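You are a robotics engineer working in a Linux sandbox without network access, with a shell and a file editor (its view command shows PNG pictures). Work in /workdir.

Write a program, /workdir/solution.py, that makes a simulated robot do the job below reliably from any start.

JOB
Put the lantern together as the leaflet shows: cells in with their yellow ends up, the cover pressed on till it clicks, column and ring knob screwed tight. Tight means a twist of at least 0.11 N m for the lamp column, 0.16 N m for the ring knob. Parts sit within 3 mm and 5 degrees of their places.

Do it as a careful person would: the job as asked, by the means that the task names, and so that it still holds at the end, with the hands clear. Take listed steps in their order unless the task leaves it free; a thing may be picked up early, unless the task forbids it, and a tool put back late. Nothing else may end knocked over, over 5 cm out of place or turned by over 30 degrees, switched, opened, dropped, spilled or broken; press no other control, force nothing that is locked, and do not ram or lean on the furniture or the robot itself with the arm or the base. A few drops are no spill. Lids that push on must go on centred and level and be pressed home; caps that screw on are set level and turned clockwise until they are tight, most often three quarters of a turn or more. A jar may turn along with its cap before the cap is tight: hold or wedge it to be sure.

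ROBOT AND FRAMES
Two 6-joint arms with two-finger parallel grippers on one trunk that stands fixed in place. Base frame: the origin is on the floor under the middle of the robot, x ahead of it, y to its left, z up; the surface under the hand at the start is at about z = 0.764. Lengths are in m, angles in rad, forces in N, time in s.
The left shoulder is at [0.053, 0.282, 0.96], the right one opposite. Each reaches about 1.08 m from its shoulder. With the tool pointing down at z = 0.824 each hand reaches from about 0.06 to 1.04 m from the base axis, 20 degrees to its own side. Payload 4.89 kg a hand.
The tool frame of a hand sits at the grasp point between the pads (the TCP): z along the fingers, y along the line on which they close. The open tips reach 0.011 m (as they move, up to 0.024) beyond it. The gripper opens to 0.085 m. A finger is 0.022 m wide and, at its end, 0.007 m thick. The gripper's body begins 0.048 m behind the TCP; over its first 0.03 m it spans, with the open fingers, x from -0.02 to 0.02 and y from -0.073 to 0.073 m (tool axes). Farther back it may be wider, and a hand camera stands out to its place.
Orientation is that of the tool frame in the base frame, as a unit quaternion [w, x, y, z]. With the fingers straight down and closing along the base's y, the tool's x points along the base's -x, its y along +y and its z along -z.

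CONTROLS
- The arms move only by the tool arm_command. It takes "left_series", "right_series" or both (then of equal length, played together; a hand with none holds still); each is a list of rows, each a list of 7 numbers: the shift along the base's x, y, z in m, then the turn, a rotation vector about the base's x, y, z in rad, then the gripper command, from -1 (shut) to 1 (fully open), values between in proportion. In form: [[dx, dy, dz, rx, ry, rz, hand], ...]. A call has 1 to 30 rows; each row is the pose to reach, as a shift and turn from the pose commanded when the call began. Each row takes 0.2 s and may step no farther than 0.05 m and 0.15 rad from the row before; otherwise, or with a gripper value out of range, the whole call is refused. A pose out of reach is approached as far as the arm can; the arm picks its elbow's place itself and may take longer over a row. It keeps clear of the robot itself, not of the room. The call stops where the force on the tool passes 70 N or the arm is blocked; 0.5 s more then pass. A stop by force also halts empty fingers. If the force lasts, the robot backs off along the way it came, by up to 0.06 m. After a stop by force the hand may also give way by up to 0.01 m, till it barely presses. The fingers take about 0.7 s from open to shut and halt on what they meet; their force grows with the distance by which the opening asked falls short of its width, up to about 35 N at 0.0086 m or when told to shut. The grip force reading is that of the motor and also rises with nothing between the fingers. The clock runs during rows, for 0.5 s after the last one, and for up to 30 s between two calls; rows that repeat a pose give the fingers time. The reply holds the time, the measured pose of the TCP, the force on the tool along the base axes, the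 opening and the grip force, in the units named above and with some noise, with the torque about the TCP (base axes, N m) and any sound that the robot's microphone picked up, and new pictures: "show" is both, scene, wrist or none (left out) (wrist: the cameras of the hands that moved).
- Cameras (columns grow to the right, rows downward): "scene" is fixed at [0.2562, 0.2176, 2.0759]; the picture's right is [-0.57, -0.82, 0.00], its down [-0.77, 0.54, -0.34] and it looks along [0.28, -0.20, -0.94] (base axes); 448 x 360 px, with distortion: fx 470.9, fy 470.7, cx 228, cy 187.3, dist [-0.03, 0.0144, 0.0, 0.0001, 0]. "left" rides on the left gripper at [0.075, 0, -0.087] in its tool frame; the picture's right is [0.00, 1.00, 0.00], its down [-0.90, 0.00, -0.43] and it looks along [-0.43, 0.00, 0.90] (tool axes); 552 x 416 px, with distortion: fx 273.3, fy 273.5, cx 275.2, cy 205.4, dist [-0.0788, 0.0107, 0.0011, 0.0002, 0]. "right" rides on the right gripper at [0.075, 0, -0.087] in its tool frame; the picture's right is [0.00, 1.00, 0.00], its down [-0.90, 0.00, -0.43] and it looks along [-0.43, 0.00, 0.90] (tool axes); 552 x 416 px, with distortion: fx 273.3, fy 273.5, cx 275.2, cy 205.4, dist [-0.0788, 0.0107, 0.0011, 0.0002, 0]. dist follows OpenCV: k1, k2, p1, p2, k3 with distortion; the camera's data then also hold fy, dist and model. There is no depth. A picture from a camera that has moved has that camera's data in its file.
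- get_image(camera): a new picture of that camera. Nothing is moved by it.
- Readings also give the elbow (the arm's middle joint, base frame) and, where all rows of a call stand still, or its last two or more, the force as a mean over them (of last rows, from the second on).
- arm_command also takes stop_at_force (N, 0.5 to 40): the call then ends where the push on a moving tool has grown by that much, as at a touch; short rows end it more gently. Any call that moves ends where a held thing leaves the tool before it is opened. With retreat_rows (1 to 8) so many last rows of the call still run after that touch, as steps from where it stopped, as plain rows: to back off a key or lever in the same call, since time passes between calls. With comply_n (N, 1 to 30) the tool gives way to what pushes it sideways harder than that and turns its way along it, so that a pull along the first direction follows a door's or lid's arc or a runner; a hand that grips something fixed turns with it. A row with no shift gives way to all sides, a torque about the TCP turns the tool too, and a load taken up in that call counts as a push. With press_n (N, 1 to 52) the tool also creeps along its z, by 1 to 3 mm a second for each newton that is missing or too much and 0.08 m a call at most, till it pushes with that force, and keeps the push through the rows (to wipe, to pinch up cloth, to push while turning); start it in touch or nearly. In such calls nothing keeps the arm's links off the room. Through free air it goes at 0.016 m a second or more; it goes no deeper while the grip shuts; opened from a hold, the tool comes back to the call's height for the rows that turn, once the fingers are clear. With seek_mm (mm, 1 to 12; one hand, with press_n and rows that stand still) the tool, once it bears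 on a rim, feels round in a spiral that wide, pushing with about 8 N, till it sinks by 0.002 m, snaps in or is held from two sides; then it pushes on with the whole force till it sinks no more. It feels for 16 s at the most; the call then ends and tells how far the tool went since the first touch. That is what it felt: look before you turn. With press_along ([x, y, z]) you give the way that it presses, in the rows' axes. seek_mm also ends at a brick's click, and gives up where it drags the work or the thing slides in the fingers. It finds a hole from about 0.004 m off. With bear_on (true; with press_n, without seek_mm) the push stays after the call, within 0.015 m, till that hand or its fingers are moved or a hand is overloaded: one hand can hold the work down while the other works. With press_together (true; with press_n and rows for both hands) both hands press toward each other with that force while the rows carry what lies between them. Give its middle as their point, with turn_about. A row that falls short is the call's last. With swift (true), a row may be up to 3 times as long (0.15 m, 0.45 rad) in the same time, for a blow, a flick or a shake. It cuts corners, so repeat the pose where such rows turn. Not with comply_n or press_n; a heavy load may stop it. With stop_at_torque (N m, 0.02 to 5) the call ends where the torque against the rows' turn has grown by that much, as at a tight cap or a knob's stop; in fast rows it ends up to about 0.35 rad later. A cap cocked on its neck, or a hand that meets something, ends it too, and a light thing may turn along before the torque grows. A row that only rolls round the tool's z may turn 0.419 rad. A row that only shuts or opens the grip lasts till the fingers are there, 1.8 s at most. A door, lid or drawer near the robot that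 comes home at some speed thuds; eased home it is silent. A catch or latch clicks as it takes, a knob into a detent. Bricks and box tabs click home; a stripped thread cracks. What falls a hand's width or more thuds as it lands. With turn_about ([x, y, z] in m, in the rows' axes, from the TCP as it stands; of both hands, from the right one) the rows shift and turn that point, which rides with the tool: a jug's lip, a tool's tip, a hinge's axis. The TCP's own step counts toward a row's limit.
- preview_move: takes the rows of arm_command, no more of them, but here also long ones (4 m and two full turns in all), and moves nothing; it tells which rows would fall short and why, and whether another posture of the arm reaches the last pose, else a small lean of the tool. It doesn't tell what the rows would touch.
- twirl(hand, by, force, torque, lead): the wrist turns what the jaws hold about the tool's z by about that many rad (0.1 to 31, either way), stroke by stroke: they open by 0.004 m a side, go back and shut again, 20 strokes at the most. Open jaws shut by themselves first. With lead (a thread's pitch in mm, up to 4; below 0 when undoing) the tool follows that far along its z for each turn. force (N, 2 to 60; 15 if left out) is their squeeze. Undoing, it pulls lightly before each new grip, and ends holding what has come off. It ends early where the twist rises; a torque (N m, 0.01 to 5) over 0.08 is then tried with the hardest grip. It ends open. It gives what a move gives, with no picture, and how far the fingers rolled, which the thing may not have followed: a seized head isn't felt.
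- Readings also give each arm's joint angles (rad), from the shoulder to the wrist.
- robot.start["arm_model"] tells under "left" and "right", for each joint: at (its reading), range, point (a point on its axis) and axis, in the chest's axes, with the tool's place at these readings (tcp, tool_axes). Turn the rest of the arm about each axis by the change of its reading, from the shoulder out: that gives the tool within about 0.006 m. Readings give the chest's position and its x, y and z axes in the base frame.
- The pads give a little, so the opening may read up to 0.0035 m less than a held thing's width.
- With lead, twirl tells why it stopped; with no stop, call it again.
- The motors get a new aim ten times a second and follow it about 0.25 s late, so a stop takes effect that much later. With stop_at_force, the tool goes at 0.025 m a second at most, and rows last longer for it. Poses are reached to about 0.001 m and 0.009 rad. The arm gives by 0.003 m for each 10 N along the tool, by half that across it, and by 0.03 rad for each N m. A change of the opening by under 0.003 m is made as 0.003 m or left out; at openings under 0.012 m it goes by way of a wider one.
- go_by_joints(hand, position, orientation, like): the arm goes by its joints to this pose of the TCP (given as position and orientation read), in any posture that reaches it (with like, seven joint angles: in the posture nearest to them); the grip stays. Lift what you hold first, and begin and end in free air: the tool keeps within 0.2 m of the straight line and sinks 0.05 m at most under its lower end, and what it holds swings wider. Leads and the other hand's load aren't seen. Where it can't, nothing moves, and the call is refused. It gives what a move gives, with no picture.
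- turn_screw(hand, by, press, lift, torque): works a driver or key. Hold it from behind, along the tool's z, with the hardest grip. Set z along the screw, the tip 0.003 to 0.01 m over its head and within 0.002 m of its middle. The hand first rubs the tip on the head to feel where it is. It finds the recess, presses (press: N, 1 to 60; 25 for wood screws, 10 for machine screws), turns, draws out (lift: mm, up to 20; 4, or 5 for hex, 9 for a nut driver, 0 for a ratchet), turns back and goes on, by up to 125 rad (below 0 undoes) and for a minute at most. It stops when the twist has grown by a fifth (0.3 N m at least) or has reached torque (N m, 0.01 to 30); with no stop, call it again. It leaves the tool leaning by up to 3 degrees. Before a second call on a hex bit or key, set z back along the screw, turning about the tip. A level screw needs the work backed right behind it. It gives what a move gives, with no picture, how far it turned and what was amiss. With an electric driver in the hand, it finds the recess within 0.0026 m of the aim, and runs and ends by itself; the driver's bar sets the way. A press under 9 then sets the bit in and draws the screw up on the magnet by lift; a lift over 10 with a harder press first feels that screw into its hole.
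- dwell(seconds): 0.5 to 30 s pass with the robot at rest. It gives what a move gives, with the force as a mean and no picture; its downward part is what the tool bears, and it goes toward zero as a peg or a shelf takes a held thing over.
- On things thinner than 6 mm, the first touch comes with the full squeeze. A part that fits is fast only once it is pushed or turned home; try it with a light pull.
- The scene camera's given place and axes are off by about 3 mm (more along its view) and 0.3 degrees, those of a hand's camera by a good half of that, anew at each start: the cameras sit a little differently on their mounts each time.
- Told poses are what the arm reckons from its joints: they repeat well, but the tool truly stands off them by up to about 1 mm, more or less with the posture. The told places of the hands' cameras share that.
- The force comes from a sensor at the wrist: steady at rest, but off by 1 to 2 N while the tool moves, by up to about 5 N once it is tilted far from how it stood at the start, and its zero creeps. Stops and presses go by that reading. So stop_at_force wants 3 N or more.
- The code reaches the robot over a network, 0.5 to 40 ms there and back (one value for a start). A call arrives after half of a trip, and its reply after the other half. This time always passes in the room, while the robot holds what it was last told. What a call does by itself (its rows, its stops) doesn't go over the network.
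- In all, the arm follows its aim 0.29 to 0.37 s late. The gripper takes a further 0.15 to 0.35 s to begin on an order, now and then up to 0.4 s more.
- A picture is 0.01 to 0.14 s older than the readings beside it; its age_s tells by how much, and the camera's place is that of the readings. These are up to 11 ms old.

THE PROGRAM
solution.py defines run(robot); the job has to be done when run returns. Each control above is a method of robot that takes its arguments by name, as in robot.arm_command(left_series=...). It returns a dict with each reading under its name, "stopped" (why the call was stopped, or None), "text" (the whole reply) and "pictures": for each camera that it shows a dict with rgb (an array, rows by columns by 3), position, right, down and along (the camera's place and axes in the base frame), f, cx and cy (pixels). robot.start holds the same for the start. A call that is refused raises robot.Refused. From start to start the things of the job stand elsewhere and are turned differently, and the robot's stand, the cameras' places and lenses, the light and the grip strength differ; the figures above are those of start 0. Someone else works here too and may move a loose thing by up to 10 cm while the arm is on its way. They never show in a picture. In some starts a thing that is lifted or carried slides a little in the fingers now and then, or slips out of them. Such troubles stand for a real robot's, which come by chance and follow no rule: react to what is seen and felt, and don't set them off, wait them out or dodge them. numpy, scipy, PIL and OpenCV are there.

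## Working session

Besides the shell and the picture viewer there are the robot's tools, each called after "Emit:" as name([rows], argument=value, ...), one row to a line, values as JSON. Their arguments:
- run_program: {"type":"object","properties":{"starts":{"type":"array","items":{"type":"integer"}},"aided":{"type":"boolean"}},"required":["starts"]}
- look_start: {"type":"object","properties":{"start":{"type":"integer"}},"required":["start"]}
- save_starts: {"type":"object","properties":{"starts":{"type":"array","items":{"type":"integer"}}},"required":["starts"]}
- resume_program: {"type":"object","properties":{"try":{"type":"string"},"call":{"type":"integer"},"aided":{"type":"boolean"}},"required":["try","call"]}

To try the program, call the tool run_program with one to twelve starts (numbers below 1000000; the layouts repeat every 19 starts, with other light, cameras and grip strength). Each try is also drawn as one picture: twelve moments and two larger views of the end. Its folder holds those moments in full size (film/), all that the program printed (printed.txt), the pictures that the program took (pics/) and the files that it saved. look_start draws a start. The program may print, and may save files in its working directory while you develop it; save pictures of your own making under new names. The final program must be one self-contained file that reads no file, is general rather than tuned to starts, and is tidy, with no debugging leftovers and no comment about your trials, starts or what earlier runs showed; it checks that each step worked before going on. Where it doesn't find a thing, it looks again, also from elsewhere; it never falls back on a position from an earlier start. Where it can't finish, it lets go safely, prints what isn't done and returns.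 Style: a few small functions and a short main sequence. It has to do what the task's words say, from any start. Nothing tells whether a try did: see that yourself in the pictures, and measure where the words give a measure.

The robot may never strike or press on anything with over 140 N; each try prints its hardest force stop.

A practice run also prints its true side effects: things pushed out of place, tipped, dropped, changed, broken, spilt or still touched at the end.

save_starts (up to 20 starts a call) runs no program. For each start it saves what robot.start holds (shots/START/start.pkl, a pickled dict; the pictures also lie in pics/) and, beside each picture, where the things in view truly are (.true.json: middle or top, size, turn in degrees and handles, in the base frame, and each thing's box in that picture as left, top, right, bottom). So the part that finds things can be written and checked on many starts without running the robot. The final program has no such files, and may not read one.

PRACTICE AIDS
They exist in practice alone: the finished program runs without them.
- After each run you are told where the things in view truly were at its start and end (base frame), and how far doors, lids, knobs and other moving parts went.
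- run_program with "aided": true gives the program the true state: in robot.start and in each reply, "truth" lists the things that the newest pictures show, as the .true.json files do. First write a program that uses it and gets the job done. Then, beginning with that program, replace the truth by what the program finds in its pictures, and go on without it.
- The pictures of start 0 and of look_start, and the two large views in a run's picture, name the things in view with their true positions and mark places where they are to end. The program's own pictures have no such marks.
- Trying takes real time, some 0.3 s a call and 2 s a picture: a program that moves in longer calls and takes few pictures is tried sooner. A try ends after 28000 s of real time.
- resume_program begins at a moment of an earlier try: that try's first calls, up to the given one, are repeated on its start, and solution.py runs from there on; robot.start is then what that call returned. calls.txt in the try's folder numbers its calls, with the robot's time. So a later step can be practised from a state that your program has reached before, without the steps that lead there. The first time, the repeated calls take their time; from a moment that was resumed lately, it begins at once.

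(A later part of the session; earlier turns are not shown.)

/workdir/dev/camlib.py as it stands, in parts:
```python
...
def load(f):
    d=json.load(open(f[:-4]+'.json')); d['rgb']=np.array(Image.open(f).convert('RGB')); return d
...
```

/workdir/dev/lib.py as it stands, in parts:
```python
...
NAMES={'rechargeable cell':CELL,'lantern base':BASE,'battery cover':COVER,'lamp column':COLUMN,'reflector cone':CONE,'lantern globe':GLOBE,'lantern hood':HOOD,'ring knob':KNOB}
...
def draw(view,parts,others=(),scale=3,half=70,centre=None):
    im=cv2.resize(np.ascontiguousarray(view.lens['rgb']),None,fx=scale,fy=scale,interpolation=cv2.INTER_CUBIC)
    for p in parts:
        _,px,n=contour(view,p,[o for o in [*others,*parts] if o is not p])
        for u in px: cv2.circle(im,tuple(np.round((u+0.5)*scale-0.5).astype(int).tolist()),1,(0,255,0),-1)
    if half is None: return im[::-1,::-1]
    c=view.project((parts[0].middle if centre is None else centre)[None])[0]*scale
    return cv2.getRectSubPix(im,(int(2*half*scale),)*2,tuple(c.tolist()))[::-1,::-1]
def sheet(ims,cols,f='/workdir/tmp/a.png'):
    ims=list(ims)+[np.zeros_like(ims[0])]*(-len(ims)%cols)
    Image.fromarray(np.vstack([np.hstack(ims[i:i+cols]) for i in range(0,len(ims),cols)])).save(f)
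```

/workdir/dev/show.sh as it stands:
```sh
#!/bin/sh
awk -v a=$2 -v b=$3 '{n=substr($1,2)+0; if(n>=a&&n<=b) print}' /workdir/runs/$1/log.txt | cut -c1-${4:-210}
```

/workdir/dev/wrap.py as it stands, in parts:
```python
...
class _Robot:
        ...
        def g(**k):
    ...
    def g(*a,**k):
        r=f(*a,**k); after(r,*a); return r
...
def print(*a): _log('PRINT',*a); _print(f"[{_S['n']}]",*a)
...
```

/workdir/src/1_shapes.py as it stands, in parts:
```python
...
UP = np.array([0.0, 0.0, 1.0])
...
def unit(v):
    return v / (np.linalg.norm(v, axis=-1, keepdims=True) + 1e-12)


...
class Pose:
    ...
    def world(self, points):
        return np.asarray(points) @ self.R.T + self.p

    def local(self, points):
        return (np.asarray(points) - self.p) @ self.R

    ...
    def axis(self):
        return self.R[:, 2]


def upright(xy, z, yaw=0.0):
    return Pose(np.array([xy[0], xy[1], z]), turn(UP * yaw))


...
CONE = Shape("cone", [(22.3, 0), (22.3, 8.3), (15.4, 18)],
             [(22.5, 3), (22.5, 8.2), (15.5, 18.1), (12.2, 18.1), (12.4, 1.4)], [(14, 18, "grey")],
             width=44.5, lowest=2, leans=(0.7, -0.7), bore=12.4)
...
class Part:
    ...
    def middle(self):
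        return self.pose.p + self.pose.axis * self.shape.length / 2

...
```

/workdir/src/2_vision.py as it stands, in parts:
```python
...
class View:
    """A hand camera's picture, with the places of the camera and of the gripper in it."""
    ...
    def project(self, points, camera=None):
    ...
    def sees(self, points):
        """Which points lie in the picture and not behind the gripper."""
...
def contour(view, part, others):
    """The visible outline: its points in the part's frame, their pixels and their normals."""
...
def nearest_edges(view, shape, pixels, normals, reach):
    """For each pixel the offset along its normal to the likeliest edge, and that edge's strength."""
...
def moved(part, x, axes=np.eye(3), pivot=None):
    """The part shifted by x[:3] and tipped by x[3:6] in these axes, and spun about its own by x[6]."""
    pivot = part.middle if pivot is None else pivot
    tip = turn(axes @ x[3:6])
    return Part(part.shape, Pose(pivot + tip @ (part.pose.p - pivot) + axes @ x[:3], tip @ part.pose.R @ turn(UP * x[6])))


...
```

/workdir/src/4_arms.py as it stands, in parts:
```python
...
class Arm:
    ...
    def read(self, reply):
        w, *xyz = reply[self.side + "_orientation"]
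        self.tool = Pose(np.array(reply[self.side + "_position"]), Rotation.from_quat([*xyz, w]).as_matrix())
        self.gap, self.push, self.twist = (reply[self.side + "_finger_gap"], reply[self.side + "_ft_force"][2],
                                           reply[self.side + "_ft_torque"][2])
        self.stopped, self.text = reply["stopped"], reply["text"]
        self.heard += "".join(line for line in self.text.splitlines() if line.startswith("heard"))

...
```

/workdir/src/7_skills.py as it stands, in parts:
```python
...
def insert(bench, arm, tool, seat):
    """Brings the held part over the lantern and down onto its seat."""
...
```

```bash
cd /workdir && cat >> dev/lib.py <<'E'

import os
SH={s.name:s for s in NAMES.values()}
class Look:
    def __init__(s,run,d):
        s.__dict__.update(d); s.run=run
        P=lambda ps:[Part(SH[n],Pose(p,R)) for n,p,R in ps]
        s.held,s.lantern,s.loose=P(d['held']),P(d['lantern']),P(d['loose'])
        s.tool=Pose(d['p'],d['R'])
    @cached_property
    def view(s):
        f=f"/workdir/runs/{s.run}/pics/{s.n:03d}_{s.side}.png"
        v=View(dict(s.lens,rgb=np.array(Image.open(f).convert('RGB'))),s.tool,s.gap); v.camera=v.told@Pose(*s.fix); return v
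    def true(s,shape): return [t for t in s.truth if NAMES.get(t['name']) is shape]
def looks(run): return {d['n']:Look(run,d) for d in pickle.load(open(f'/workdir/runs/{run}/looks.pkl','rb'))}
E
ls runs/017_start7/pics | grep png | tr '\n' ' '; python - <<'E'
import sys; sys.path.insert(0,'dev')
from lib import *
L=looks('017_start7'); print(list(L))
ims=[draw(L[n].view,[],half=None,scale=1) for n in (192,194,201,210,257,259)]
L=looks('017_start5'); ims+=[draw(L[n].view,[],half=None,scale=1) for n in (155,157,165)]
sheet(ims,3)
E
```

```text
000_left.png 000_right.png 000_scene.png 003_left.png 006_left.png 008_left.png 010_left.png 014_right.png 016_right.png 019_right.png 021_right.png 024_right.png 028_right.png 031_right.png 034_right.png 039_left.png 042_left.png 046_left.png 048_left.png 052_left.png 054_left.png 057_left.png 059_left.png 063_right.png 065_right.png 068_right.png 070_right.png 075_left.png 078_left.png 084_left.png 090_left.png 095_left.png 097_left.png 105_left.png 110_left.png 116_left.png 119_left.png 128_left.png 137_left.png 139_left.png 147_left.png 152_left.png 157_left.png 159_left.png 164_left.png 169_left.png 177_left.png 182_right.png 184_right.png 192_right.png 218_right.png 224_right.png 226_right.png 234_right.png 244_right.png 254_right.png 266_right.png 275_left.png 278_left.png 280_left.png 282_left.png 285_right.png 287_right.png 289_right.png 291_right.png 294_right.png 296_right.png 302_left.png 304_left.png 306_left.png 308_left.png 311_right.png 313_right.png 315_right.png 318_right.png 321_right.png 323_right.png 328_left.png 330_left.png 332_left.png 334_left.png 338_right.png 340_right.png 342_right.png 344_right.png 347_right.png 349_right.png [3, 5, 7, 9, 12, 14, 16, 18, 20, 23, 26, 28, 31, 34, 37, 39, 41, 43, 45, 47, 50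, 52, 54, 56, 60, 62, 68, 73, 77, 79, 86, 91, 96, 98, 106, 114, 116, 123, 128, 132, 134, 139, 143, 151, 155, 157, 164, 186, 192, 194, 201, 210, 219, 230, 239, 241, 243, 245, 248, 250, 252, 254, 257, 259, 264, 266, 268, 270, 273, 275, 277, 279, 282, 284, 289, 291, 293, 295, 298, 300, 302, 304, 307, 309]Traceback (most recent call last):
  File "<stdin>", line 4, in <module>
    val = self.func(instance)
  File "/workdir/dev/lib.py", line 37, in view
    v=View(dict(s.lens,rgb=np.array(Image.open(f).convert('RGB'))),s.tool,s.gap); v.camera=v.told@Pose(*s.fix); return v
                                    ~~~~~~~~~~^^^
    fp = builtins.open(filename, "rb")
FileNotFoundError: [Errno 2] No such file or directory: '/workdir/runs/017_start7/pics/194_right.png'
```

View /workdir/tmp/a.png

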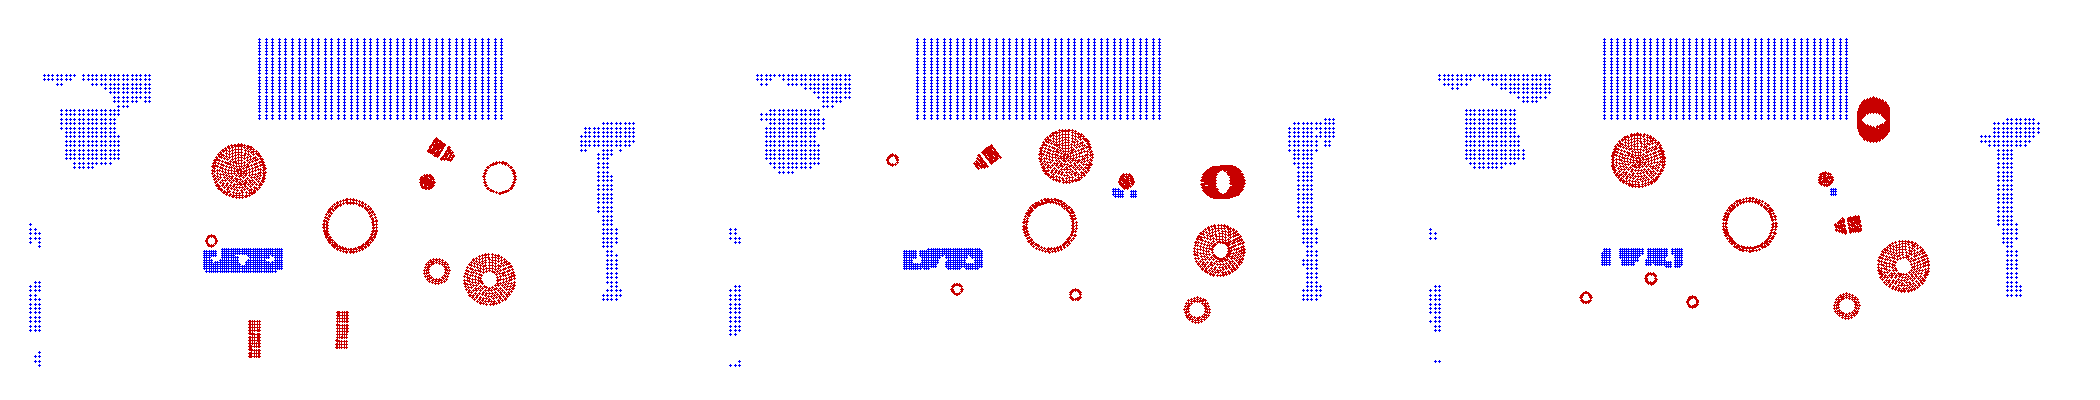

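```bash
cd /workdir && python - <<'E'
import re
s=open('dev/lib.py').read()
s=s.replace('''        f=f"/workdir/runs/{s.run}/pics/{s.n:03d}_{s.side}.png"\n''','''        f=s.file; assert s.side in f\n''')
s=s.replace('''def looks(run): return {d['n']:Look(run,d) for d in pickle.load(open(f'/workdir/runs/{run}/looks.pkl','rb'))}''','''def looks(run):
    fs=[f for f in sorted(glob.glob(f'/workdir/runs/{run}/pics/*.png')) if '/000_' not in f]
    ds=pickle.load(open(f'/workdir/runs/{run}/looks.pkl','rb'))
    if len(fs)!=len(ds): print('pics',len(fs),'looks',len(ds))
    return {d['n']:Look(run,dict(d,file=f)) for d,f in zip(ds,fs)}''')
open('dev/lib.py','w').write(s)
E
python - <<'E'
import sys; sys.path.insert(0,'dev')
from lib import *
L=looks('017_start7')
ims=[draw(L[n].view,[],half=None,scale=1) for n in (192,194,201,210,257,259)]
L=looks('017_start5'); ims+=[draw(L[n].view,[],half=None,scale=1) for n in (155,157,165)]
sheet(ims,3)
E
sed -n 178,215p runs/017_start7/calls.txt | cut -c1-150
```

```text
178 370.3 s arm_command
179 371.8 s arm_command
180 373.0 s arm_command
181 374.1 s arm_command
182 375.1 s arm_command
183 376.0 s arm_command
184 377.2 s arm_command
185 378.3 s arm_command
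186 378.3 s get_image
187 380.2 s arm_command
188 385.0 s arm_command
189 389.9 s arm_command
190 392.9 s arm_command
191 393.9 s arm_command
192 393.9 s get_image
193 395.1 s arm_command
194 395.1 s get_image
195 396.9 s arm_command
196 399.4 s arm_command
197 400.3 s arm_command
198 402.5 s arm_command
199 404.6 s arm_command
200 405.4 s arm_command
201 405.5 s get_image
202 406.6 s arm_command
203 409.2 s arm_command
204 426.7 s arm_command
205 427.7 s arm_command
206 428.8 s arm_command
207 429.8 s arm_command
208 430.9 s arm_command
209 431.8 s arm_command
210 431.8 s get_image
211 433.0 s arm_command
212 435.8 s arm_command
213 453.0 s arm_command
214 454.1 s arm_command
215 455.1 s arm_command
```

View /workdir/tmp/a.png

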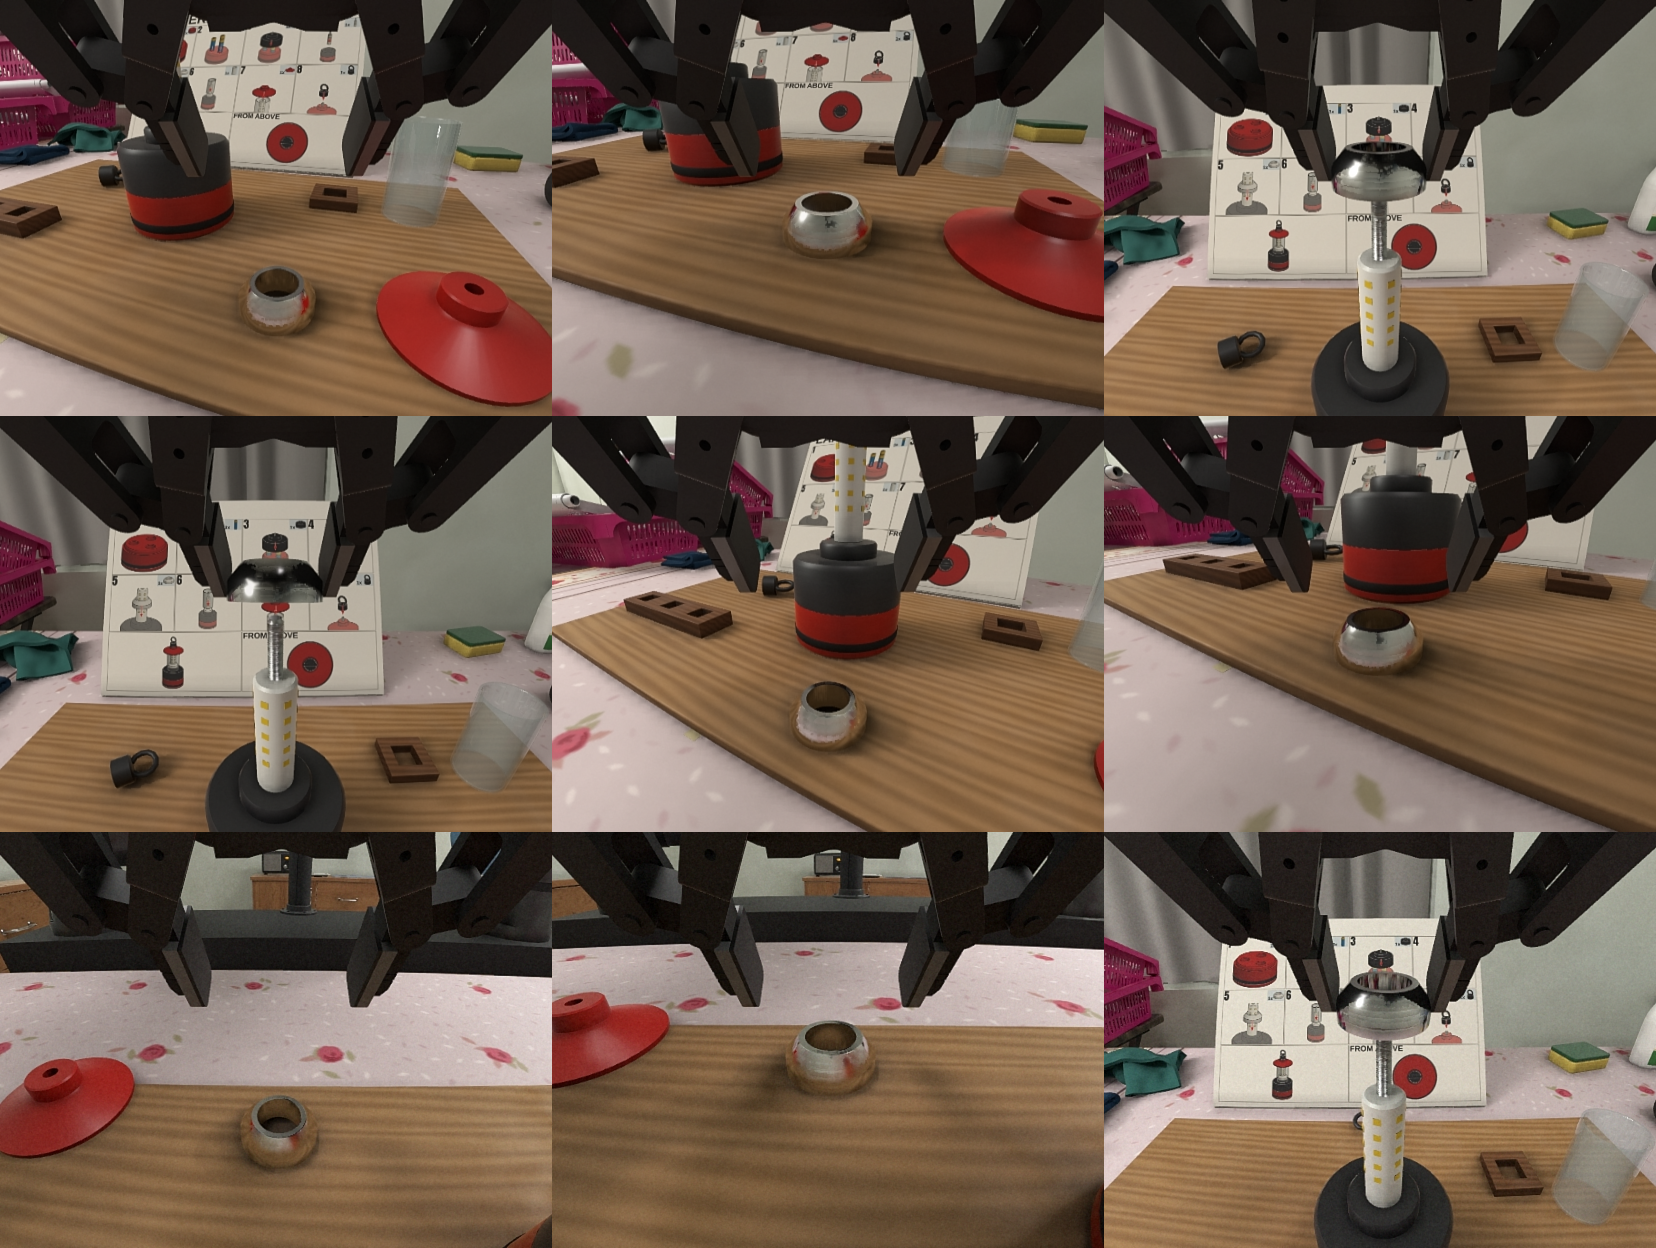

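```bash
cd /workdir && cat > dev/slides.py <<'E'
import sys; sys.path.insert(0,'/workdir/dev')
from lib import *
for run in sys.argv[1:]:
    out=[]
    for n,l in looks(run).items():
        if l.held:
            p=Part(l.held[0].shape,l.tool@l.held[0].pose); c=l.true(p.shape)
            if not c: continue
            t=min(c,key=lambda t:np.linalg.norm(t['centre']-p.middle))
            d=(t['centre']-p.middle)@l.tool.R*1000; tilt=np.degrees(np.arccos(min(1,abs(p.pose.axis[2]))))
            if np.linalg.norm(d)>2.2 or abs(tilt-t['tilt'])>2: out.append(f"{n} {p.shape.name} {np.round(d,1).tolist()} {tilt:.0f}/{t['tilt']}")
    print(run,' | '.join(out))
E
python dev/slides.py $(ls runs | grep -E '^01[67]'); python - <<'E'
import sys; sys.path.insert(0,'/workdir/dev')
from lib import *
ims=[]
for run,ns in (('017_start7',(192,194,201,259)),('017_start5',(155,157)),('016_start0',(213,)),('016_start13',(168,))):
    L=looks(run)
    for n in ns:
        l=L[n]; t=l.true(CONE)[0]; p=Part(CONE,upright(t['centre'],t['centre'][2]-.009))
        ims.append(draw(l.view,[p],scale=4,half=55))
print(t)
sheet(ims,4)
E
```

```text
016_start0 
016_start13 242 knob [-0.4, -0.2, 0.1] 0/4
017_start1 313 knob [0.9, -0.0, 1.1] 0/5 | 331 knob [-1.1, -0.0, -3.0] 0/0
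017_start10 310 knob [-0.4, -0.6, -4.7] 0/1
017_start3 257 knob [2.3, 0.1, -0.4] 0/3
017_start5 86 cell [4.0, 0.5, -7.8] 0/1 | 165 cone [-1.8, -1.0, 2.7] 0/6
017_start6 228 knob [-0.8, 1.1, -1.0] 0/4
017_start7 123 cell [2.6, 0.2, -0.6] 0/0 | 210 cone [-4.6, -0.1, 5.9] 0/18 | 219 cone [-4.4, 0.4, 5.1] 0/15 | 230 cone [-4.7, -0.3, 4.6] 0/10
017_start8 246 knob [-1.4, 1.0, 0.9] 0/9
017_start9 86 cell [3.4, 0.2, -5.7] 0/1
{'name': 'reflector cone', 'centre': [0.787, -0.08, 0.992], 'size': [0.043, 0.043, 0.018], 'yaw': -19.0, 'tilt': 1, 'foot_top_z': [0.982, 1.001]}
```

View /workdir/tmp/a.png

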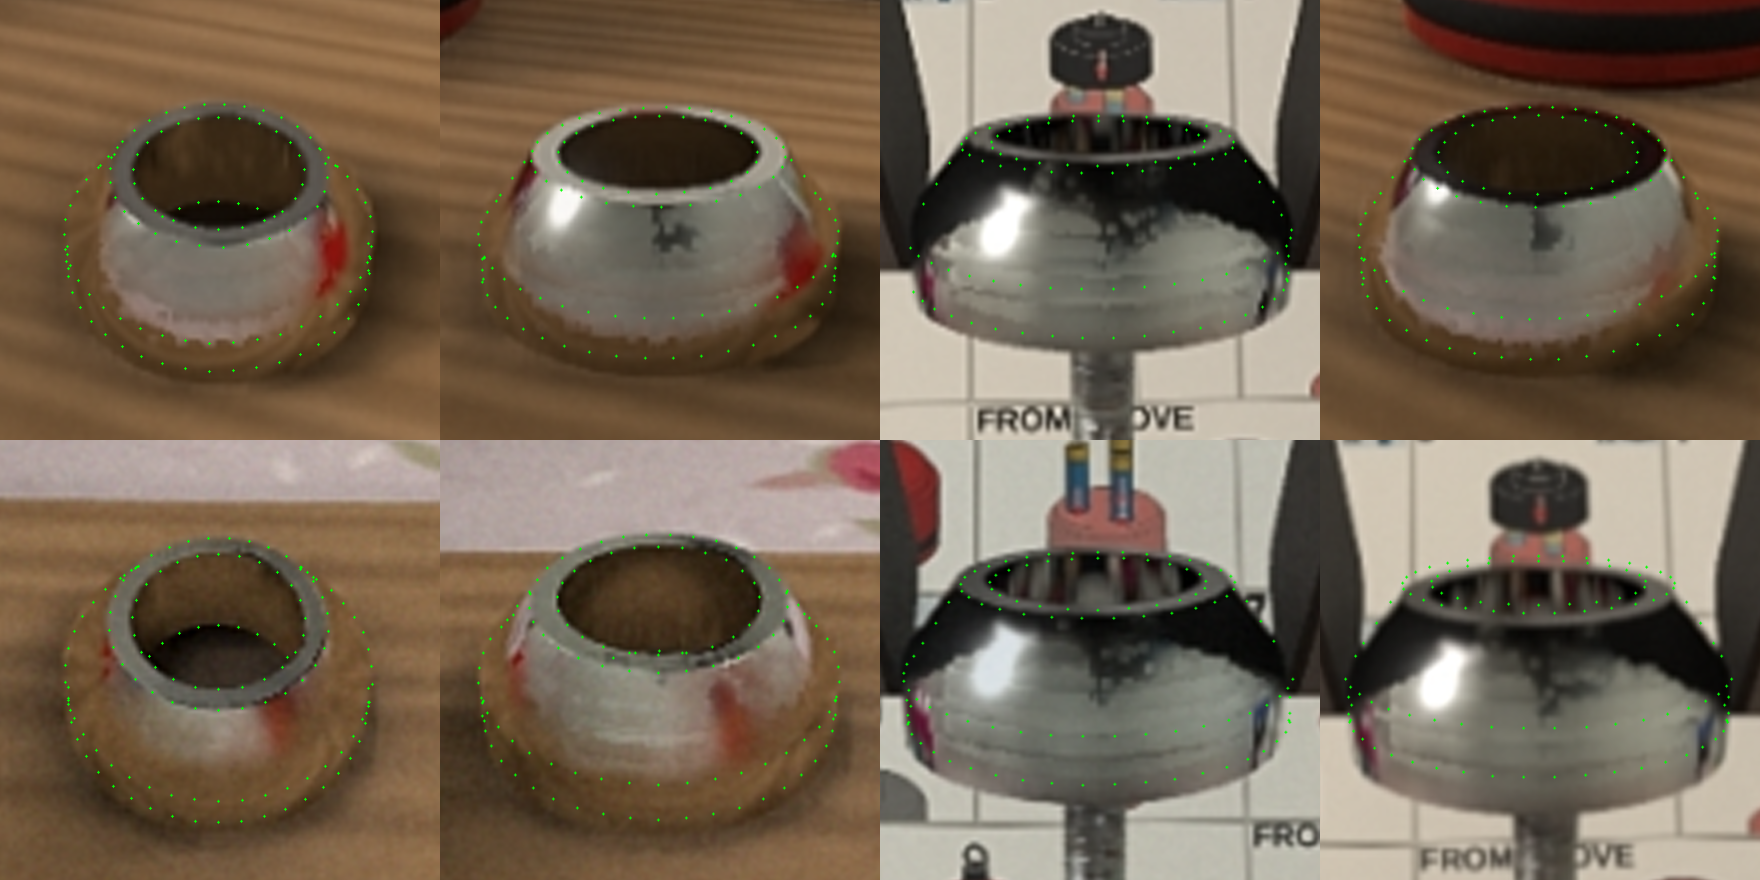

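```bash
cd /workdir && dev/show.sh 017_start5 70 92 180; dev/show.sh 017_start9 70 92 180;  dev/show.sh 017_start10 298 315 180; dev/show.sh 017_start1 320 336 180; dev/show.sh 017_start7 112 130 180; cat dev/bundle.py | head -80
```

```text
[70 118s]     arm_command l {'stop_at_force': 5} p [621.6, 90.2, 848.8] F [0.4, 0.2, 2.4] gap 0.0184 STOP []
[73 120s]   lantern True 0.64 last 0.55 [633.2, 69.0, 772.6] err [0.2, -1.0, 0.6] tilt 0.0/0
[73 120s] plan cell ('left', 0.78, 'direct', 'hand', [0.0, 0.0, 70.6])
[77 125s]   refit cell 0.42 moved [2.5, -0.8, 0.0] err [3.2, -1.0, -8.0] tilt 0.0/0
[79 126s]   refit cell 0.32 moved [1.6, -0.6, -0.0] err [4.8, -1.6, -8.0] tilt 0.0/0
[80 128s]     arm_command l {'stop_at_force': 6} p [724.4, 366.6, 834.9] F [0.4, -0.2, 0.7] gap 0.0381  []
[86 136s]   gauge 0.46 [3.8, -0.2, 66.1] ax [-0.024, 0.0, -1.0] err [1.1, 0.3, -3.3] tilt 1.7/1
[86 136s]   lantern True 0.61 last 0.42 [633.2, 69.0, 772.6] err [0.2, -1.0, 0.6] tilt 0.0/0
[86 136s]   goal [622.9, 49.7, 844.9]
[88 141s]     arm_command l {'stop_at_force': 5} p [623.1, 49.3, 845.0] F [-0.1, 0.8, 2.2] gap 0.0181 STOP []
[91 143s]   lantern True 0.66 last 0.51 [632.2, 67.3, 772.6] err [-0.8, -0.7, 0.6] tilt 0.0/0
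[91 143s] plan cover ('left', 0.37, 'direct', 'hand', [0.0, -0.0, 60.4])
[70 118s]     arm_command l {'stop_at_force': 5} p [771.3, 49.3, 848.6] F [-0.3, 0.1, 0.8] gap 0.018 STOP []
[73 120s]   lantern True 0.65 last 0.50 [783.6, 69.9, 772.1] err [0.6, -0.1, 0.1] tilt 0.0/0
[73 120s] plan cell ('left', 0.72, 'direct', 'hand', [0.0, -0.0, 70.6])
[77 125s]   refit cell 0.38 moved [2.4, -0.9, 0.2] err [2.0, -0.3, -6.5] tilt 1.2/0
[79 126s]   refit cell 0.45 moved [0.8, 0.2, 0.2] err [2.7, -0.0, -6.3] tilt 1.4/0
[80 128s]     arm_command l {'stop_at_force': 6} p [727.1, 369.4, 836.6] F [-0.6, 0.3, -0.4] gap 0.0379  []
[86 135s]   gauge 0.53 [2.7, 0.7, 64.9] ax [0.02, -0.005, -1.0] err [0.1, 0.3, 0.0] tilt 0.9/1
[86 135s]   lantern True 0.72 last 0.62 [782.9, 70.3, 772.2] err [-0.1, 0.3, 0.2] tilt 0.0/0
[86 135s]   goal [810.6, 69.3, 843.0]
[88 140s]     arm_command l {'stop_at_force': 5} p [811.1, 69.8, 844.6] F [-1.3, 0.4, 1.0] gap 0.0185 STOP []
[91 142s]   lantern True 0.66 last 0.60 [783.6, 70.3, 772.2] err [0.6, 0.3, 0.2] tilt 0.0/0
[91 142s] plan cover ('left', 0.4, 'direct', 'hand', [0.0, 0.0, 60.4])
[301 551s]   refit knob 0.59 moved [-1.5, -0.2, 0.0] err [-1.0, 1.0, -0.2] tilt 0.1/0
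[303 552s]   refit knob 0.52 moved [-0.3, 0.4, -0.0] err [-1.3, 1.3, -0.3] tilt 0.0/0
[304 554s]     arm_command r {'stop_at_force': 6} p [674.5, -88.0, 800.1] F [-0.4, -0.1, -0.1] gap 0.0476  []
[310 562s]   gauge 0.45 [-0.8, -0.2, 27.1] ax [0.009, 0.001, -1.0] err [0.1, 0.5, -3.8] tilt 0.6/1
[310 562s]   lantern True 0.53 last 0.65 [785.6, -29.6, 772.0] err [-0.4, 1.4, 0.0] tilt 0.1/0
[310 562s]   goal [785.1, -29.5, 991.2]
[312 565s]     arm_command r {'stop_at_force': 5} p [785.1, -30.1, 991.9] F [0.0, 0.0, -0.3] gap 0.0276 STOP []
[322 602s]   refit knob 0.41 moved [-2.1, -0.9, 0.0] err [-0.9, 0.6, -0.2] tilt 0.0/0
[324 603s]   refit knob 0.31 moved [-0.7, 0.4, -0.0] err [-1.6, 1.0, -0.2] tilt 0.0/0
[325 606s]     arm_command l {'stop_at_force': 6} p [691.0, -70.2, 799.9] F [-0.1, -0.7, 0.7] gap 0.0479  []
[331 614s]   gauge 0.24 [-1.1, -0.3, 27.0] ax [0.01, 0.002, -1.0] err [-0.2, -0.1, -2.0] tilt 0.5/0
[331 614s]   lantern True 0.49 last 0.59 [784.3, 23.8, 772.7] err [0.3, 0.8, 0.7] tilt 0.4/0
[331 614s]   goal [783.6, 24.2, 991.7]
[333 616s]     arm_command l {'stop_at_force': 5} p [783.7, 23.6, 993.3] F [-1.2, -0.7, 1.3] gap 0.0275 STOP []
[114 192s]   refit cell 0.58 moved [0.9, -0.6, 0.1] err [1.2, -0.8, 0.1] tilt 0.1/0
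[116 194s]   refit cell 0.66 moved [0.8, -0.0, 0.0] err [2.0, -0.8, 0.1] tilt 0.1/0
[117 196s]     arm_command l {'stop_at_force': 6} p [664.2, 72.3, 842.2] F [-0.1, -0.1, 0.3] gap 0.038  []
[123 203s]   gauge 0.67 [0.9, 0.1, 71.0] ax [-0.005, 0.002, -1.0] err [1.9, -0.5, -1.0] tilt 0.2/0
[123 203s]   lantern True 0.66 last 0.59 [784.2, 19.9, 772.1] err [1.2, -0.1, 0.1] tilt 0.0/0
[123 203s]   goal [808.6, 19.7, 849.1]
[125 208s]     arm_command l {'stop_at_force': 5} p [808.6, 19.5, 848.2] F [0.2, 1.0, 0.5] gap 0.0184 STOP []
[128 210s]   lantern True 0.63 last 0.45 [784.0, 20.0, 772.1] err [1.0, 0.0, 0.1] tilt 0.0/0
[128 210s] plan cover ('left', 0.44, 'direct', 'hand', [0.0, 0.0, 60.4])
exec(open('/workdir/dev/lib.py').read())
sys.path.insert(0,'dev'); from camlib import load
obs=[]; inst=[]; cams={}
def toolof(c):
    y=np.array(c['right']); z=np.array(c['along'])*0.9021-np.array(c['down'])*0.4316; x=np.cross(y,z)
    return Pose(np.array(c['position'])-0.075*x+0.087*z,np.c_[x,y,z])
def addrun(run,T,pics):
    board=np.array([t for t in T if 'board' in t['name']][0]['centre'])
    parts=[(true_part(t,board),t['tilt']) for t in T if t['name'] in NAMES]
    i0=len(inst)
    for p,tl in parts: inst.append([p,np.zeros(7),np.array([5e-4]*2+[3e-4 if tl==0 else 1e-3]+[0.002 if tl==0 else 0.03]*2+[0.02,0.3])])
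    for side,pic,tool,gap in pics:
        v=View(pic,tool,gap); v.edges=v.colours=None; cams.setdefault((run,side),np.zeros(6))
        for k,(p,_) in enumerate(parts):
            u=v.project(p.middle[None])[0]
            if np.linalg.norm(p.middle-v.told.p)<0.3 and np.linalg.norm(u-[275,190])<190: obs.append((v,(run,side),i0+k,range(i0,i0+len(parts))))
for run in sys.argv[1:]:
    d,T=pickle.load(open(f'runs/{run}/data.pkl','rb'))
    addrun(run,T,[(x[1],x[2],Pose(x[4],x[5]),x[6]) for x in d if x[0]!='survey'])
T=json.load(open('shots/4/pics/000_scene.true.json'))['things']
addrun('003',T,[('left' if 'left' in f else 'right',load(f),toolof(load(f)),0.085) for f in sorted(glob.glob('runs/003_start4/pics/*.png')) if '000_' not in f])
shapes=list(NAMES.values()); ck=list(cams); print(len(obs))
def groups(s,pts):
    """parameter index and local displacement directions of each point"""
    r,h=np.hypot(pts[:,0],pts[:,1]),pts[:,2]; rad=unit(pts*[1,1,0]); out=[]; used=np.zeros(len(pts),bool)
    for j,(r0,h0) in enumerate(s.rims):
        m=(abs(r-r0)<1e-7)&(abs(h-h0)<1e-7); used|=m; out+=[((s.name,'rim',j,0),m,rad),((s.name,'rim',j,1),m,UP+0*rad)]
    for x,y,h0,r0 in s.holes:
        q=pts-[x,y,h0]; m=(abs(np.linalg.norm(q,axis=1)-r0)<1e-7); used|=m
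        out+=[((s.name,'hole',0,0),m,unit(q)),((s.name,'hole',0,1),m,UP+0*rad),((s.name,'hole',0,2),m,unit(np.array([x,y,0]))+0*rad)]
    if s.ring is not None:
        h0,r0,t0=s.ring; o=unit((pts-UP*h0)*[1,0,1]); q=pts-UP*h0-o*r0; m=abs(np.linalg.norm(q,axis=1)-t0)<1e-7; used|=m
        out+=[((s.name,'ring',0,0),m,UP+0*rad),((s.name,'ring',0,1),m,o),((s.name,'ring',0,2),m,unit(q))]
    for j,((r0,h0),(r1,h1)) in enumerate(zip(s.profile,s.profile[1:])):
        if h1-h0>=0.005: out.append(((s.name,'wall',j,0),~used&(h>h0)&(h<h1),rad))
    return out
keys=sorted({g[0] for s in shapes for g in groups(s,np.ones((1,3)))}); N0=len(inst)*7+len(ck)*6; N=N0+len(keys)
for it,reach in enumerate((4,4,3,3,2.5,2,2,1.5,1.5,1.5,1.5)):
    H=np.zeros((N,N)); g=np.zeros(N); W=np.zeros(N); C=np.zeros(N); E=[]
    cur=[moved(p,x) for p,x,_ in inst]
    for v,c,k,ks in obs:
        cx=cams[c]; fix=lambda y:v.told@Pose(y[:3],turn(y[3:])); v.camera=fix(cx); p=cur[k]
        pts,px,n=contour(v,p,[cur[j] for j in ks if j!=k])
        if len(pts)<20: continue
        off,st=nearest_edges(v,px,n,reach); w=st/(1+(off/(0.3*reach))**2)**2; J=np.zeros((len(pts),N)); e=1e-5; E.append((w*off**2).sum()/w.sum())
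        for j in range(7): J[:,k*7+j]=((v.project(moved(inst[k][0],inst[k][1]+e*np.eye(7)[j]).pose.world(pts))-px)*n).sum(1)/e
        for j in range(6): J[:,len(inst)*7+ck.index(c)*6+j]=((v.project(p.pose.world(pts),fix(cx+e*np.eye(6)[j]))-px)*n).sum(1)/e
        for key,m,dirs in groups(p.shape,pts):
            i=N0+keys.index(key); J[:,i]+=m*((v.project(p.pose.world(pts+e*dirs))-px)*n).sum(1)/e; W[i]+=(w*m).sum(); C[i]+=m.sum()
        nz=np.flatnonzero(J.any(0)); Jn=J[:,nz]; H[np.ix_(nz,nz)]+=Jn.T*w@Jn; g[nz]+=Jn.T@(w*off)
    sig=np.r_[np.concatenate([i[2] for i in inst]),np.tile([0.002]*3+[0.004]*3,len(ck)),np.full(len(keys),0.001)]
    x0=np.r_[np.concatenate([i[1] for i in inst]),np.concatenate([cams[c] for c in ck]),np.zeros(len(keys))]
    dx=np.linalg.solve(H+np.diag(sig**-2.),g-x0/sig**2)
    for k,i in enumerate(inst): i[1]+=dx[k*7:k*7+7]
    for k,c in enumerate(ck): cams[c]+=dx[len(inst)*7+k*6:][:6]
    for key,d in zip(keys,dx[N0:]):
        s=[s for s in shapes if s.name==key[0]][0]
        if key[1]=='rim': s.rims[key[2],key[3]]+=d
        if key[1]=='ring': s.ring[key[3]]+=d
        if key[1]=='wall': s.profile[key[2]:key[2]+2,0]+=d
        if key[1]=='hole':
            if key[3]==2: s.holes[:,:2]+=unit(s.holes[:,:2])*d
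            else: s.holes[:,3-key[3]]+=d
print('rms',np.sqrt(np.mean(E)))
for s in shapes:
    q=lambda kind,j:W[N0+keys.index((s.name,kind,j,0))]/(C[N0+keys.index((s.name,kind,j,0))]+1)
    print(s.name,'rims',' '.join('(%.1f,%.1f|%.2f)'%(*r*1000,q('rim',j)) for j,r in enumerate(s.rims)),'prof',np.round(s.profile*1000,1).tolist(),np.round(s.holes[:1]*1000,1),None if s.ring is None else np.round(s.ring*1000,1))
for c in ck: print(c,np.round(cams[c]*1000,1))
ims=[]
for s in shapes:
    o=[x for x in obs if inst[x[2]][0].shape is s and x[1][0]=='003']; o.sort(key=lambda x:np.linalg.norm(x[0].project(cur[x[2]].middle[None])-[275,205])-100*x[0].told.axis[2])
    v,c,k,ks=o[0]; sc=2 if s.radius>0.025 or s is COLUMN else 3 if s is CELL else 4
    ims.append(draw(v,[cur[k]],scale=sc,half=180/sc))
sheet(ims,4)
```

```bash
cd /workdir && python - <<'E'
import sys; sys.path.insert(0,'/workdir/dev')
from lib import *
L=looks('017_start9'); ns=[n for n in L if 209<n<269]; print(ns)
c=np.array([0.878,0.045,0.786])
ims=[draw(L[n].view,[],scale=2,half=75,centre=c) for n in ns if L[n].view.sees(c[None])[0]]
print([n for n in ns if L[n].view.sees(c[None])[0]])
sheet(ims,6)
E
```

```text
[210, 212, 217, 219, 221, 223, 226, 228, 230, 232, 235, 237, 239, 241, 244, 246, 248, 250, 253, 255, 257, 259, 262, 264, 266, 268]
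[210, 219, 221, 223, 228, 230, 232, 237, 239, 241, 246, 248, 250, 253, 257, 259, 266, 268]
```

View /workdir/tmp/a.png

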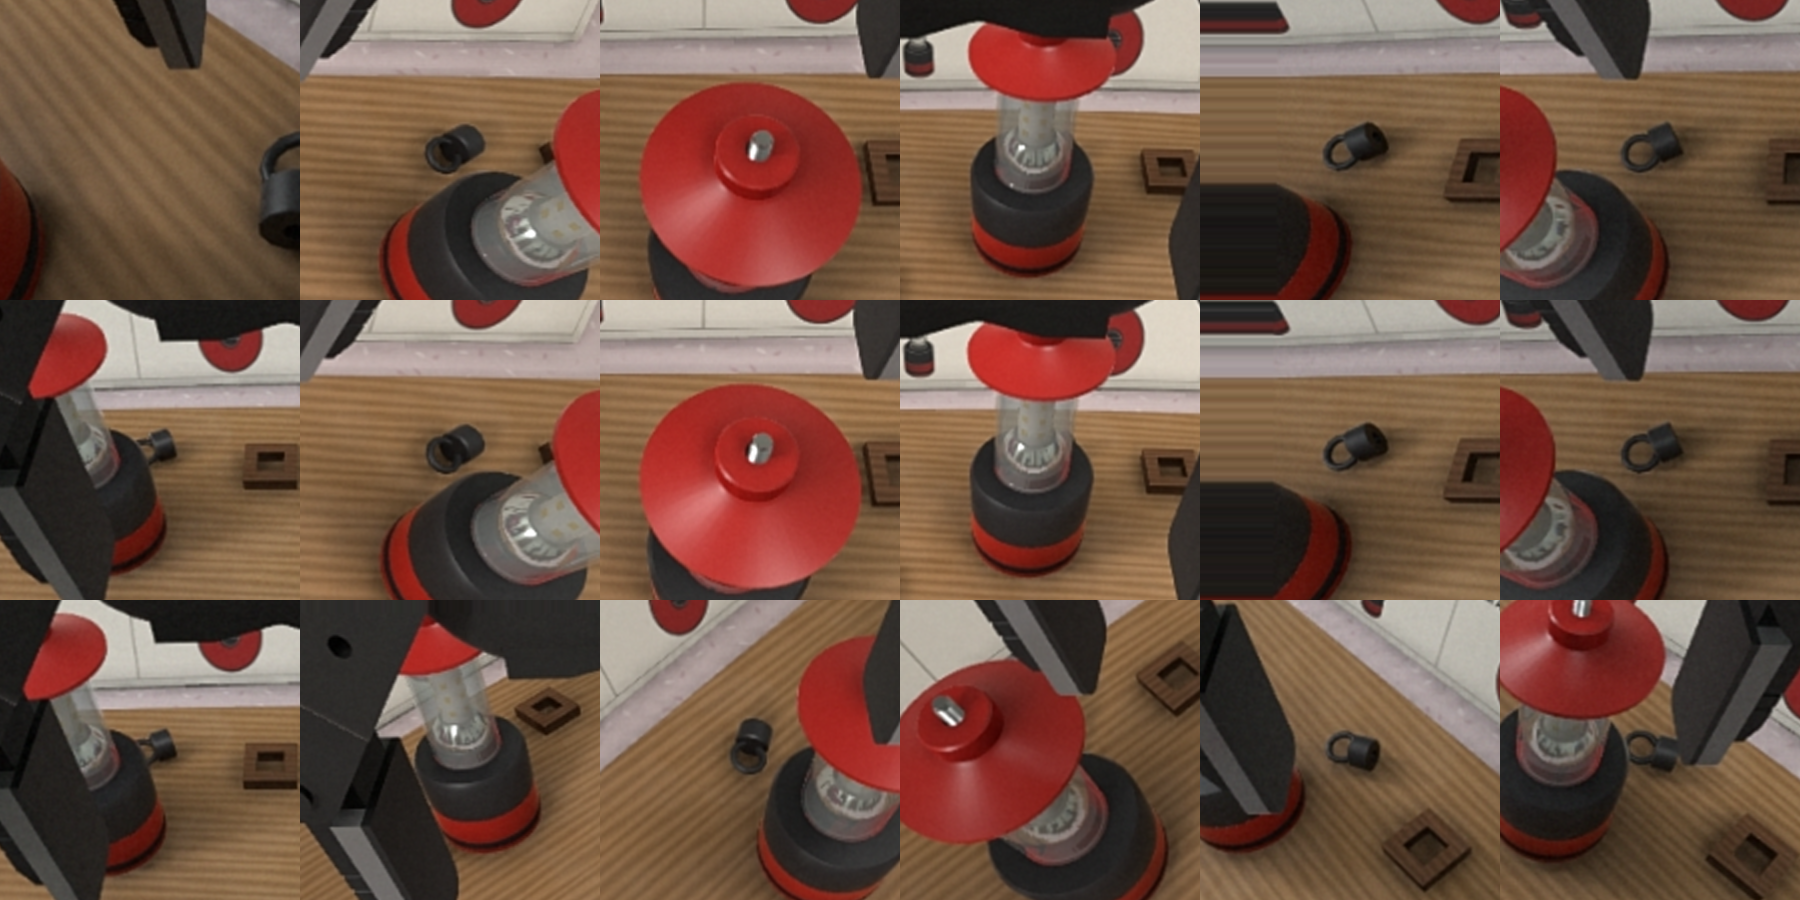

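```bash
cd /workdir && cat > dev/bundle2.py <<'E'
# refits the shapes' rims from close and in-hand looks of logged runs
import sys; sys.path.insert(0,'/workdir/dev')
from lib import *
name,kind=sys.argv[1:3]; S=SH[name]
if S is CONE:
    S.rims=np.array([(21.7,0.2),(22.3,8.2),(15.5,18.1),(12.2,18.1),(12.4,1.4)])/1000; S.profile=np.array([(22,0),(22.2,8.3),(15.4,18)])/1000
inst=[]
for run in [r for r in sorted(os.listdir('/workdir/runs')) if r[:3]>='016']:
    for n,l in looks(run).items():
        c=l.true(S)
        if not c: continue
        if l.held and l.held[0].shape is S and kind in('held','both'):
            p=Part(S,l.tool@l.held[0].pose); t=min(c,key=lambda t:np.linalg.norm(t['centre']-p.middle))
            if np.linalg.norm(t['centre']-p.middle)<0.002 and t['tilt']<2: inst.append([p,np.zeros(7),np.array([6e-4]*3+[.01]*3+[.2]),l.view])
        elif not l.held and kind in('table','both'):
            for p in l.loose:
                if p.shape is S and np.linalg.norm(l.tool.p-p.middle)<0.13 and l.view.sees(p.middle[None])[0] and l.tool.local(p.middle)[1]**2<.01**2:
                    t=min(c,key=lambda t:np.linalg.norm(t['centre']-p.middle))
                    if np.linalg.norm(t['centre']-p.middle)<0.002 and t['tilt'] in(0,90) and abs(abs(p.pose.axis[2])-(t['tilt']==0))<.001: inst.append([p,np.zeros(7),np.array([1e-3,1e-3,5e-4]+[.003]*2+[.03,.2]),l.view])
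print(len(inst))
def groups(s,pts):
    r,h=np.hypot(pts[:,0],pts[:,1]),pts[:,2]; rad=unit(pts*[1,1,0]); out=[]; used=np.zeros(len(pts),bool)
    for j,(r0,h0) in enumerate(s.rims):
        m=(abs(r-r0)<1e-7)&(abs(h-h0)<1e-7); used|=m; out+=[(('rim',j,0),m,rad),(('rim',j,1),m,UP+0*rad)]
    if s.ring is not None:
        h0,r0,t0=s.ring; o=unit((pts-UP*h0)*[1,0,1]); q=pts-UP*h0-o*r0; m=abs(np.linalg.norm(q,axis=1)-t0)<1e-7; used|=m
        out+=[(('ring',0,0),m,UP+0*rad),(('ring',0,1),m,o),(('ring',0,2),m,unit(q))]
    for j,((r0,h0),(r1,h1)) in enumerate(zip(s.profile,s.profile[1:])):
        if h1-h0>=0.005: out.append((('wall',j,0),~used&(h>h0)&(h<h1),rad))
    return out
keys=sorted({g[0] for g in groups(S,np.ones((1,3)))}); N0=len(inst)*7; N=N0+len(keys)
for it,reach in enumerate((4,3,3,2.5,2,2,1.5,1.5,1.5,1.5)):
    H=np.zeros((N,N)); g=np.zeros(N); W=np.zeros(N); C=np.zeros(N); E=[]
    for k,(p0,x,_,v) in enumerate(inst):
        p=moved(p0,x); pts,px,n=contour(v,p,[])
        off,st=nearest_edges(v,S,px,n,reach); w=st/(1+(off/(0.3*reach))**2)**2; J=np.zeros((len(pts),N)); e=1e-5; E.append((w*off**2).sum()/w.sum())
        for j in range(7): J[:,k*7+j]=((v.project(moved(p0,x+e*np.eye(7)[j]).pose.world(pts))-px)*n).sum(1)/e
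        for key,m,dirs in groups(S,pts):
            i=N0+keys.index(key); J[:,i]+=m*((v.project(p.pose.world(pts+e*dirs))-px)*n).sum(1)/e; W[i]+=(w*m).sum(); C[i]+=m.sum()
        H+=J.T*w@J; g+=J.T@(w*off)
    sig=np.r_[np.concatenate([i[2] for i in inst]),np.full(len(keys),0.0005)]
    x0=np.r_[np.concatenate([i[1] for i in inst]),np.zeros(len(keys))]
    dx=np.linalg.solve(H+np.diag(sig**-2.),g-x0/sig**2)
    for k,i in enumerate(inst): i[1]+=dx[k*7:k*7+7]
    for key,d in zip(keys,dx[N0:]):
        if key[0]=='rim': S.rims[key[1],key[2]]+=d
        if key[0]=='ring': S.ring[key[2]]+=d
        if key[0]=='wall': S.profile[key[1]:key[1]+2,0]+=d
q=lambda kind,j:'%.2f/%d'%(W[N0+keys.index((kind,j,0))]/(C[N0+keys.index((kind,j,0))]+1),C[N0+keys.index((kind,j,0))]/len(inst))
print(name,kind,'rms %.2f'%np.sqrt(np.mean(E)),'rims',' '.join('(%.1f,%.1f|%s)'%(*r*1000,q('rim',j)) for j,r in enumerate(S.rims)),'prof',np.round(S.profile*1000,1).tolist(),[q(*k[:2]) for k in keys if k[0]=='wall'],None if S.ring is None else np.round(S.ring*1000,1))
if len(sys.argv)>3: sheet([draw(v,[moved(p,x)],scale=int(sys.argv[3]),half=200/int(sys.argv[3])) for p,x,_,v in inst[:8]],4)
E
for s in cell cover column globe hood knob cone; do for k in table held; do python dev/bundle2.py $s $k | tr '\n' ' '; echo; done; done; python dev/bundle2.py knob held 3 >/dev/null
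```

```text
64 cell table rms 0.18 rims (9.2,2.1|0.57/10) (9.2,52.9|0.64/10) (8.7,64.5|0.43/17) (5.0,64.6|0.82/12) prof [[9.2, 0.0], [9.2, 64.0]] ['0.59/42'] None 
27 cell held rms 0.20 rims (9.3,2.1|0.59/10) (9.2,52.8|0.53/9) (8.5,64.5|0.63/15) (5.0,64.4|0.63/12) prof [[9.0, 0.0], [9.0, 64.0]] ['0.53/36'] None 
20 cover table rms 0.21 rims (47.3,0.2|0.70/20) (47.5,33.8|0.30/62) (24.6,39.3|0.43/22) (24.6,48.6|0.33/49) (3.8,50.6|0.62/7) (4.0,61.0|0.51/12) prof [[47.5, 0.0], [47.5, 34.0], [45.0, 37.0], [24.6, 37.1], [24.6, 48.0], [4.0, 49.0], [4.0, 61.0]] ['0.69/22', '0.52/6', '0.61/6'] None 
18 cover held rms 0.19 rims (47.9,0.4|0.63/21) (47.7,34.3|0.35/44) (24.6,38.2|0.53/22) (24.6,47.6|0.18/44) (3.8,50.0|0.43/7) (4.0,60.5|0.49/12) prof [[47.8, 0.0], [47.8, 34.0], [45.0, 37.0], [24.5, 37.1], [24.5, 48.0], [4.1, 49.0], [4.1, 61.0]] ['0.80/22', '0.62/6', '0.28/6'] None 
10 column table rms 0.16 rims (12.0,1.8|0.44/13) (12.0,78.7|0.64/21) (4.2,81.3|0.46/8) (3.3,113.4|0.36/12) prof [[12.1, 0.0], [12.1, 78.5], [10.0, 80.0], [4.0, 80.1], [4.0, 112.0], [3.0, 114.0]] ['0.78/52', '0.59/20'] None 
10 column held rms 0.19 rims (12.2,1.2|0.85/13) (11.8,78.7|0.40/19) (4.1,81.4|0.37/8) (2.9,114.4|0.55/9) prof [[12.1, 0.0], [12.1, 78.5], [10.0, 80.0], [3.9, 80.1], [3.9, 112.0], [3.0, 114.0]] ['0.56/43', '0.66/20'] None 
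16 globe table rms 0.22 rims (27.8,-0.1|0.25/55) (28.0,95.2|0.53/55) (25.6,95.5|0.28/51) prof [[27.8, 0.0], [27.8, 95.0]] ['0.53/62'] None 
9 globe held rms 0.25 rims (28.0,-0.1|0.32/56) (27.9,95.0|0.41/54) (25.7,95.3|0.24/51) prof [[28.0, 0.0], [28.0, 95.0]] ['0.33/61'] None 
14 hood table rms 0.16 rims (46.0,3.0|0.83/59) (16.1,15.5|0.56/17) (15.7,24.5|0.50/28) (4.5,26.4|0.76/12) prof [[45.0, 0.0], [45.8, 2.5], [15.7, 15.0], [15.7, 25.9]] ['0.00/0', '0.28/6'] None 
16 hood held rms 0.17 rims (46.1,2.2|0.69/48) (15.9,14.9|0.63/14) (15.7,24.5|0.52/21) (4.6,26.0|0.78/12) prof [[45.0, 0.0], [45.8, 2.5], [15.7, 15.0], [15.7, 25.9]] ['0.00/0', '0.30/4'] None 
22 knob table rms 0.23 rims (13.0,-0.2|0.55/12) (13.5,18.1|0.36/21) (4.9,0.1|0.00/0) prof [[13.3, 0.0], [13.3, 19.0]] ['0.52/12'] [28.3 12.2  2.8] 
7 knob held rms 0.27 rims (13.0,-0.0|0.41/13) (13.1,18.4|0.22/26) (4.9,0.1|0.00/0) prof [[13.3, 0.0], [13.3, 19.0]] ['0.34/12'] [28.6 12.2  3. ] 
24 cone table rms 0.20 rims (22.3,0.2|0.36/22) (22.6,8.2|0.17/31) (15.4,18.4|0.59/30) (12.2,18.3|0.69/24) (12.4,1.4|0.60/3) prof [[22.6, 0.0], [22.1, 8.3], [14.7, 18.0]] ['0.31/4', '0.22/6'] None 
9 cone held rms 0.22 rims (22.2,0.3|0.54/22) (22.3,8.3|0.20/21) (15.4,18.2|0.56/30) (12.2,18.5|0.47/24) (12.4,1.4|0.00/0) prof [[22.0, 0.0], [22.7, 8.3], [15.9, 18.0]] ['0.41/3', '0.47/6'] None 
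```

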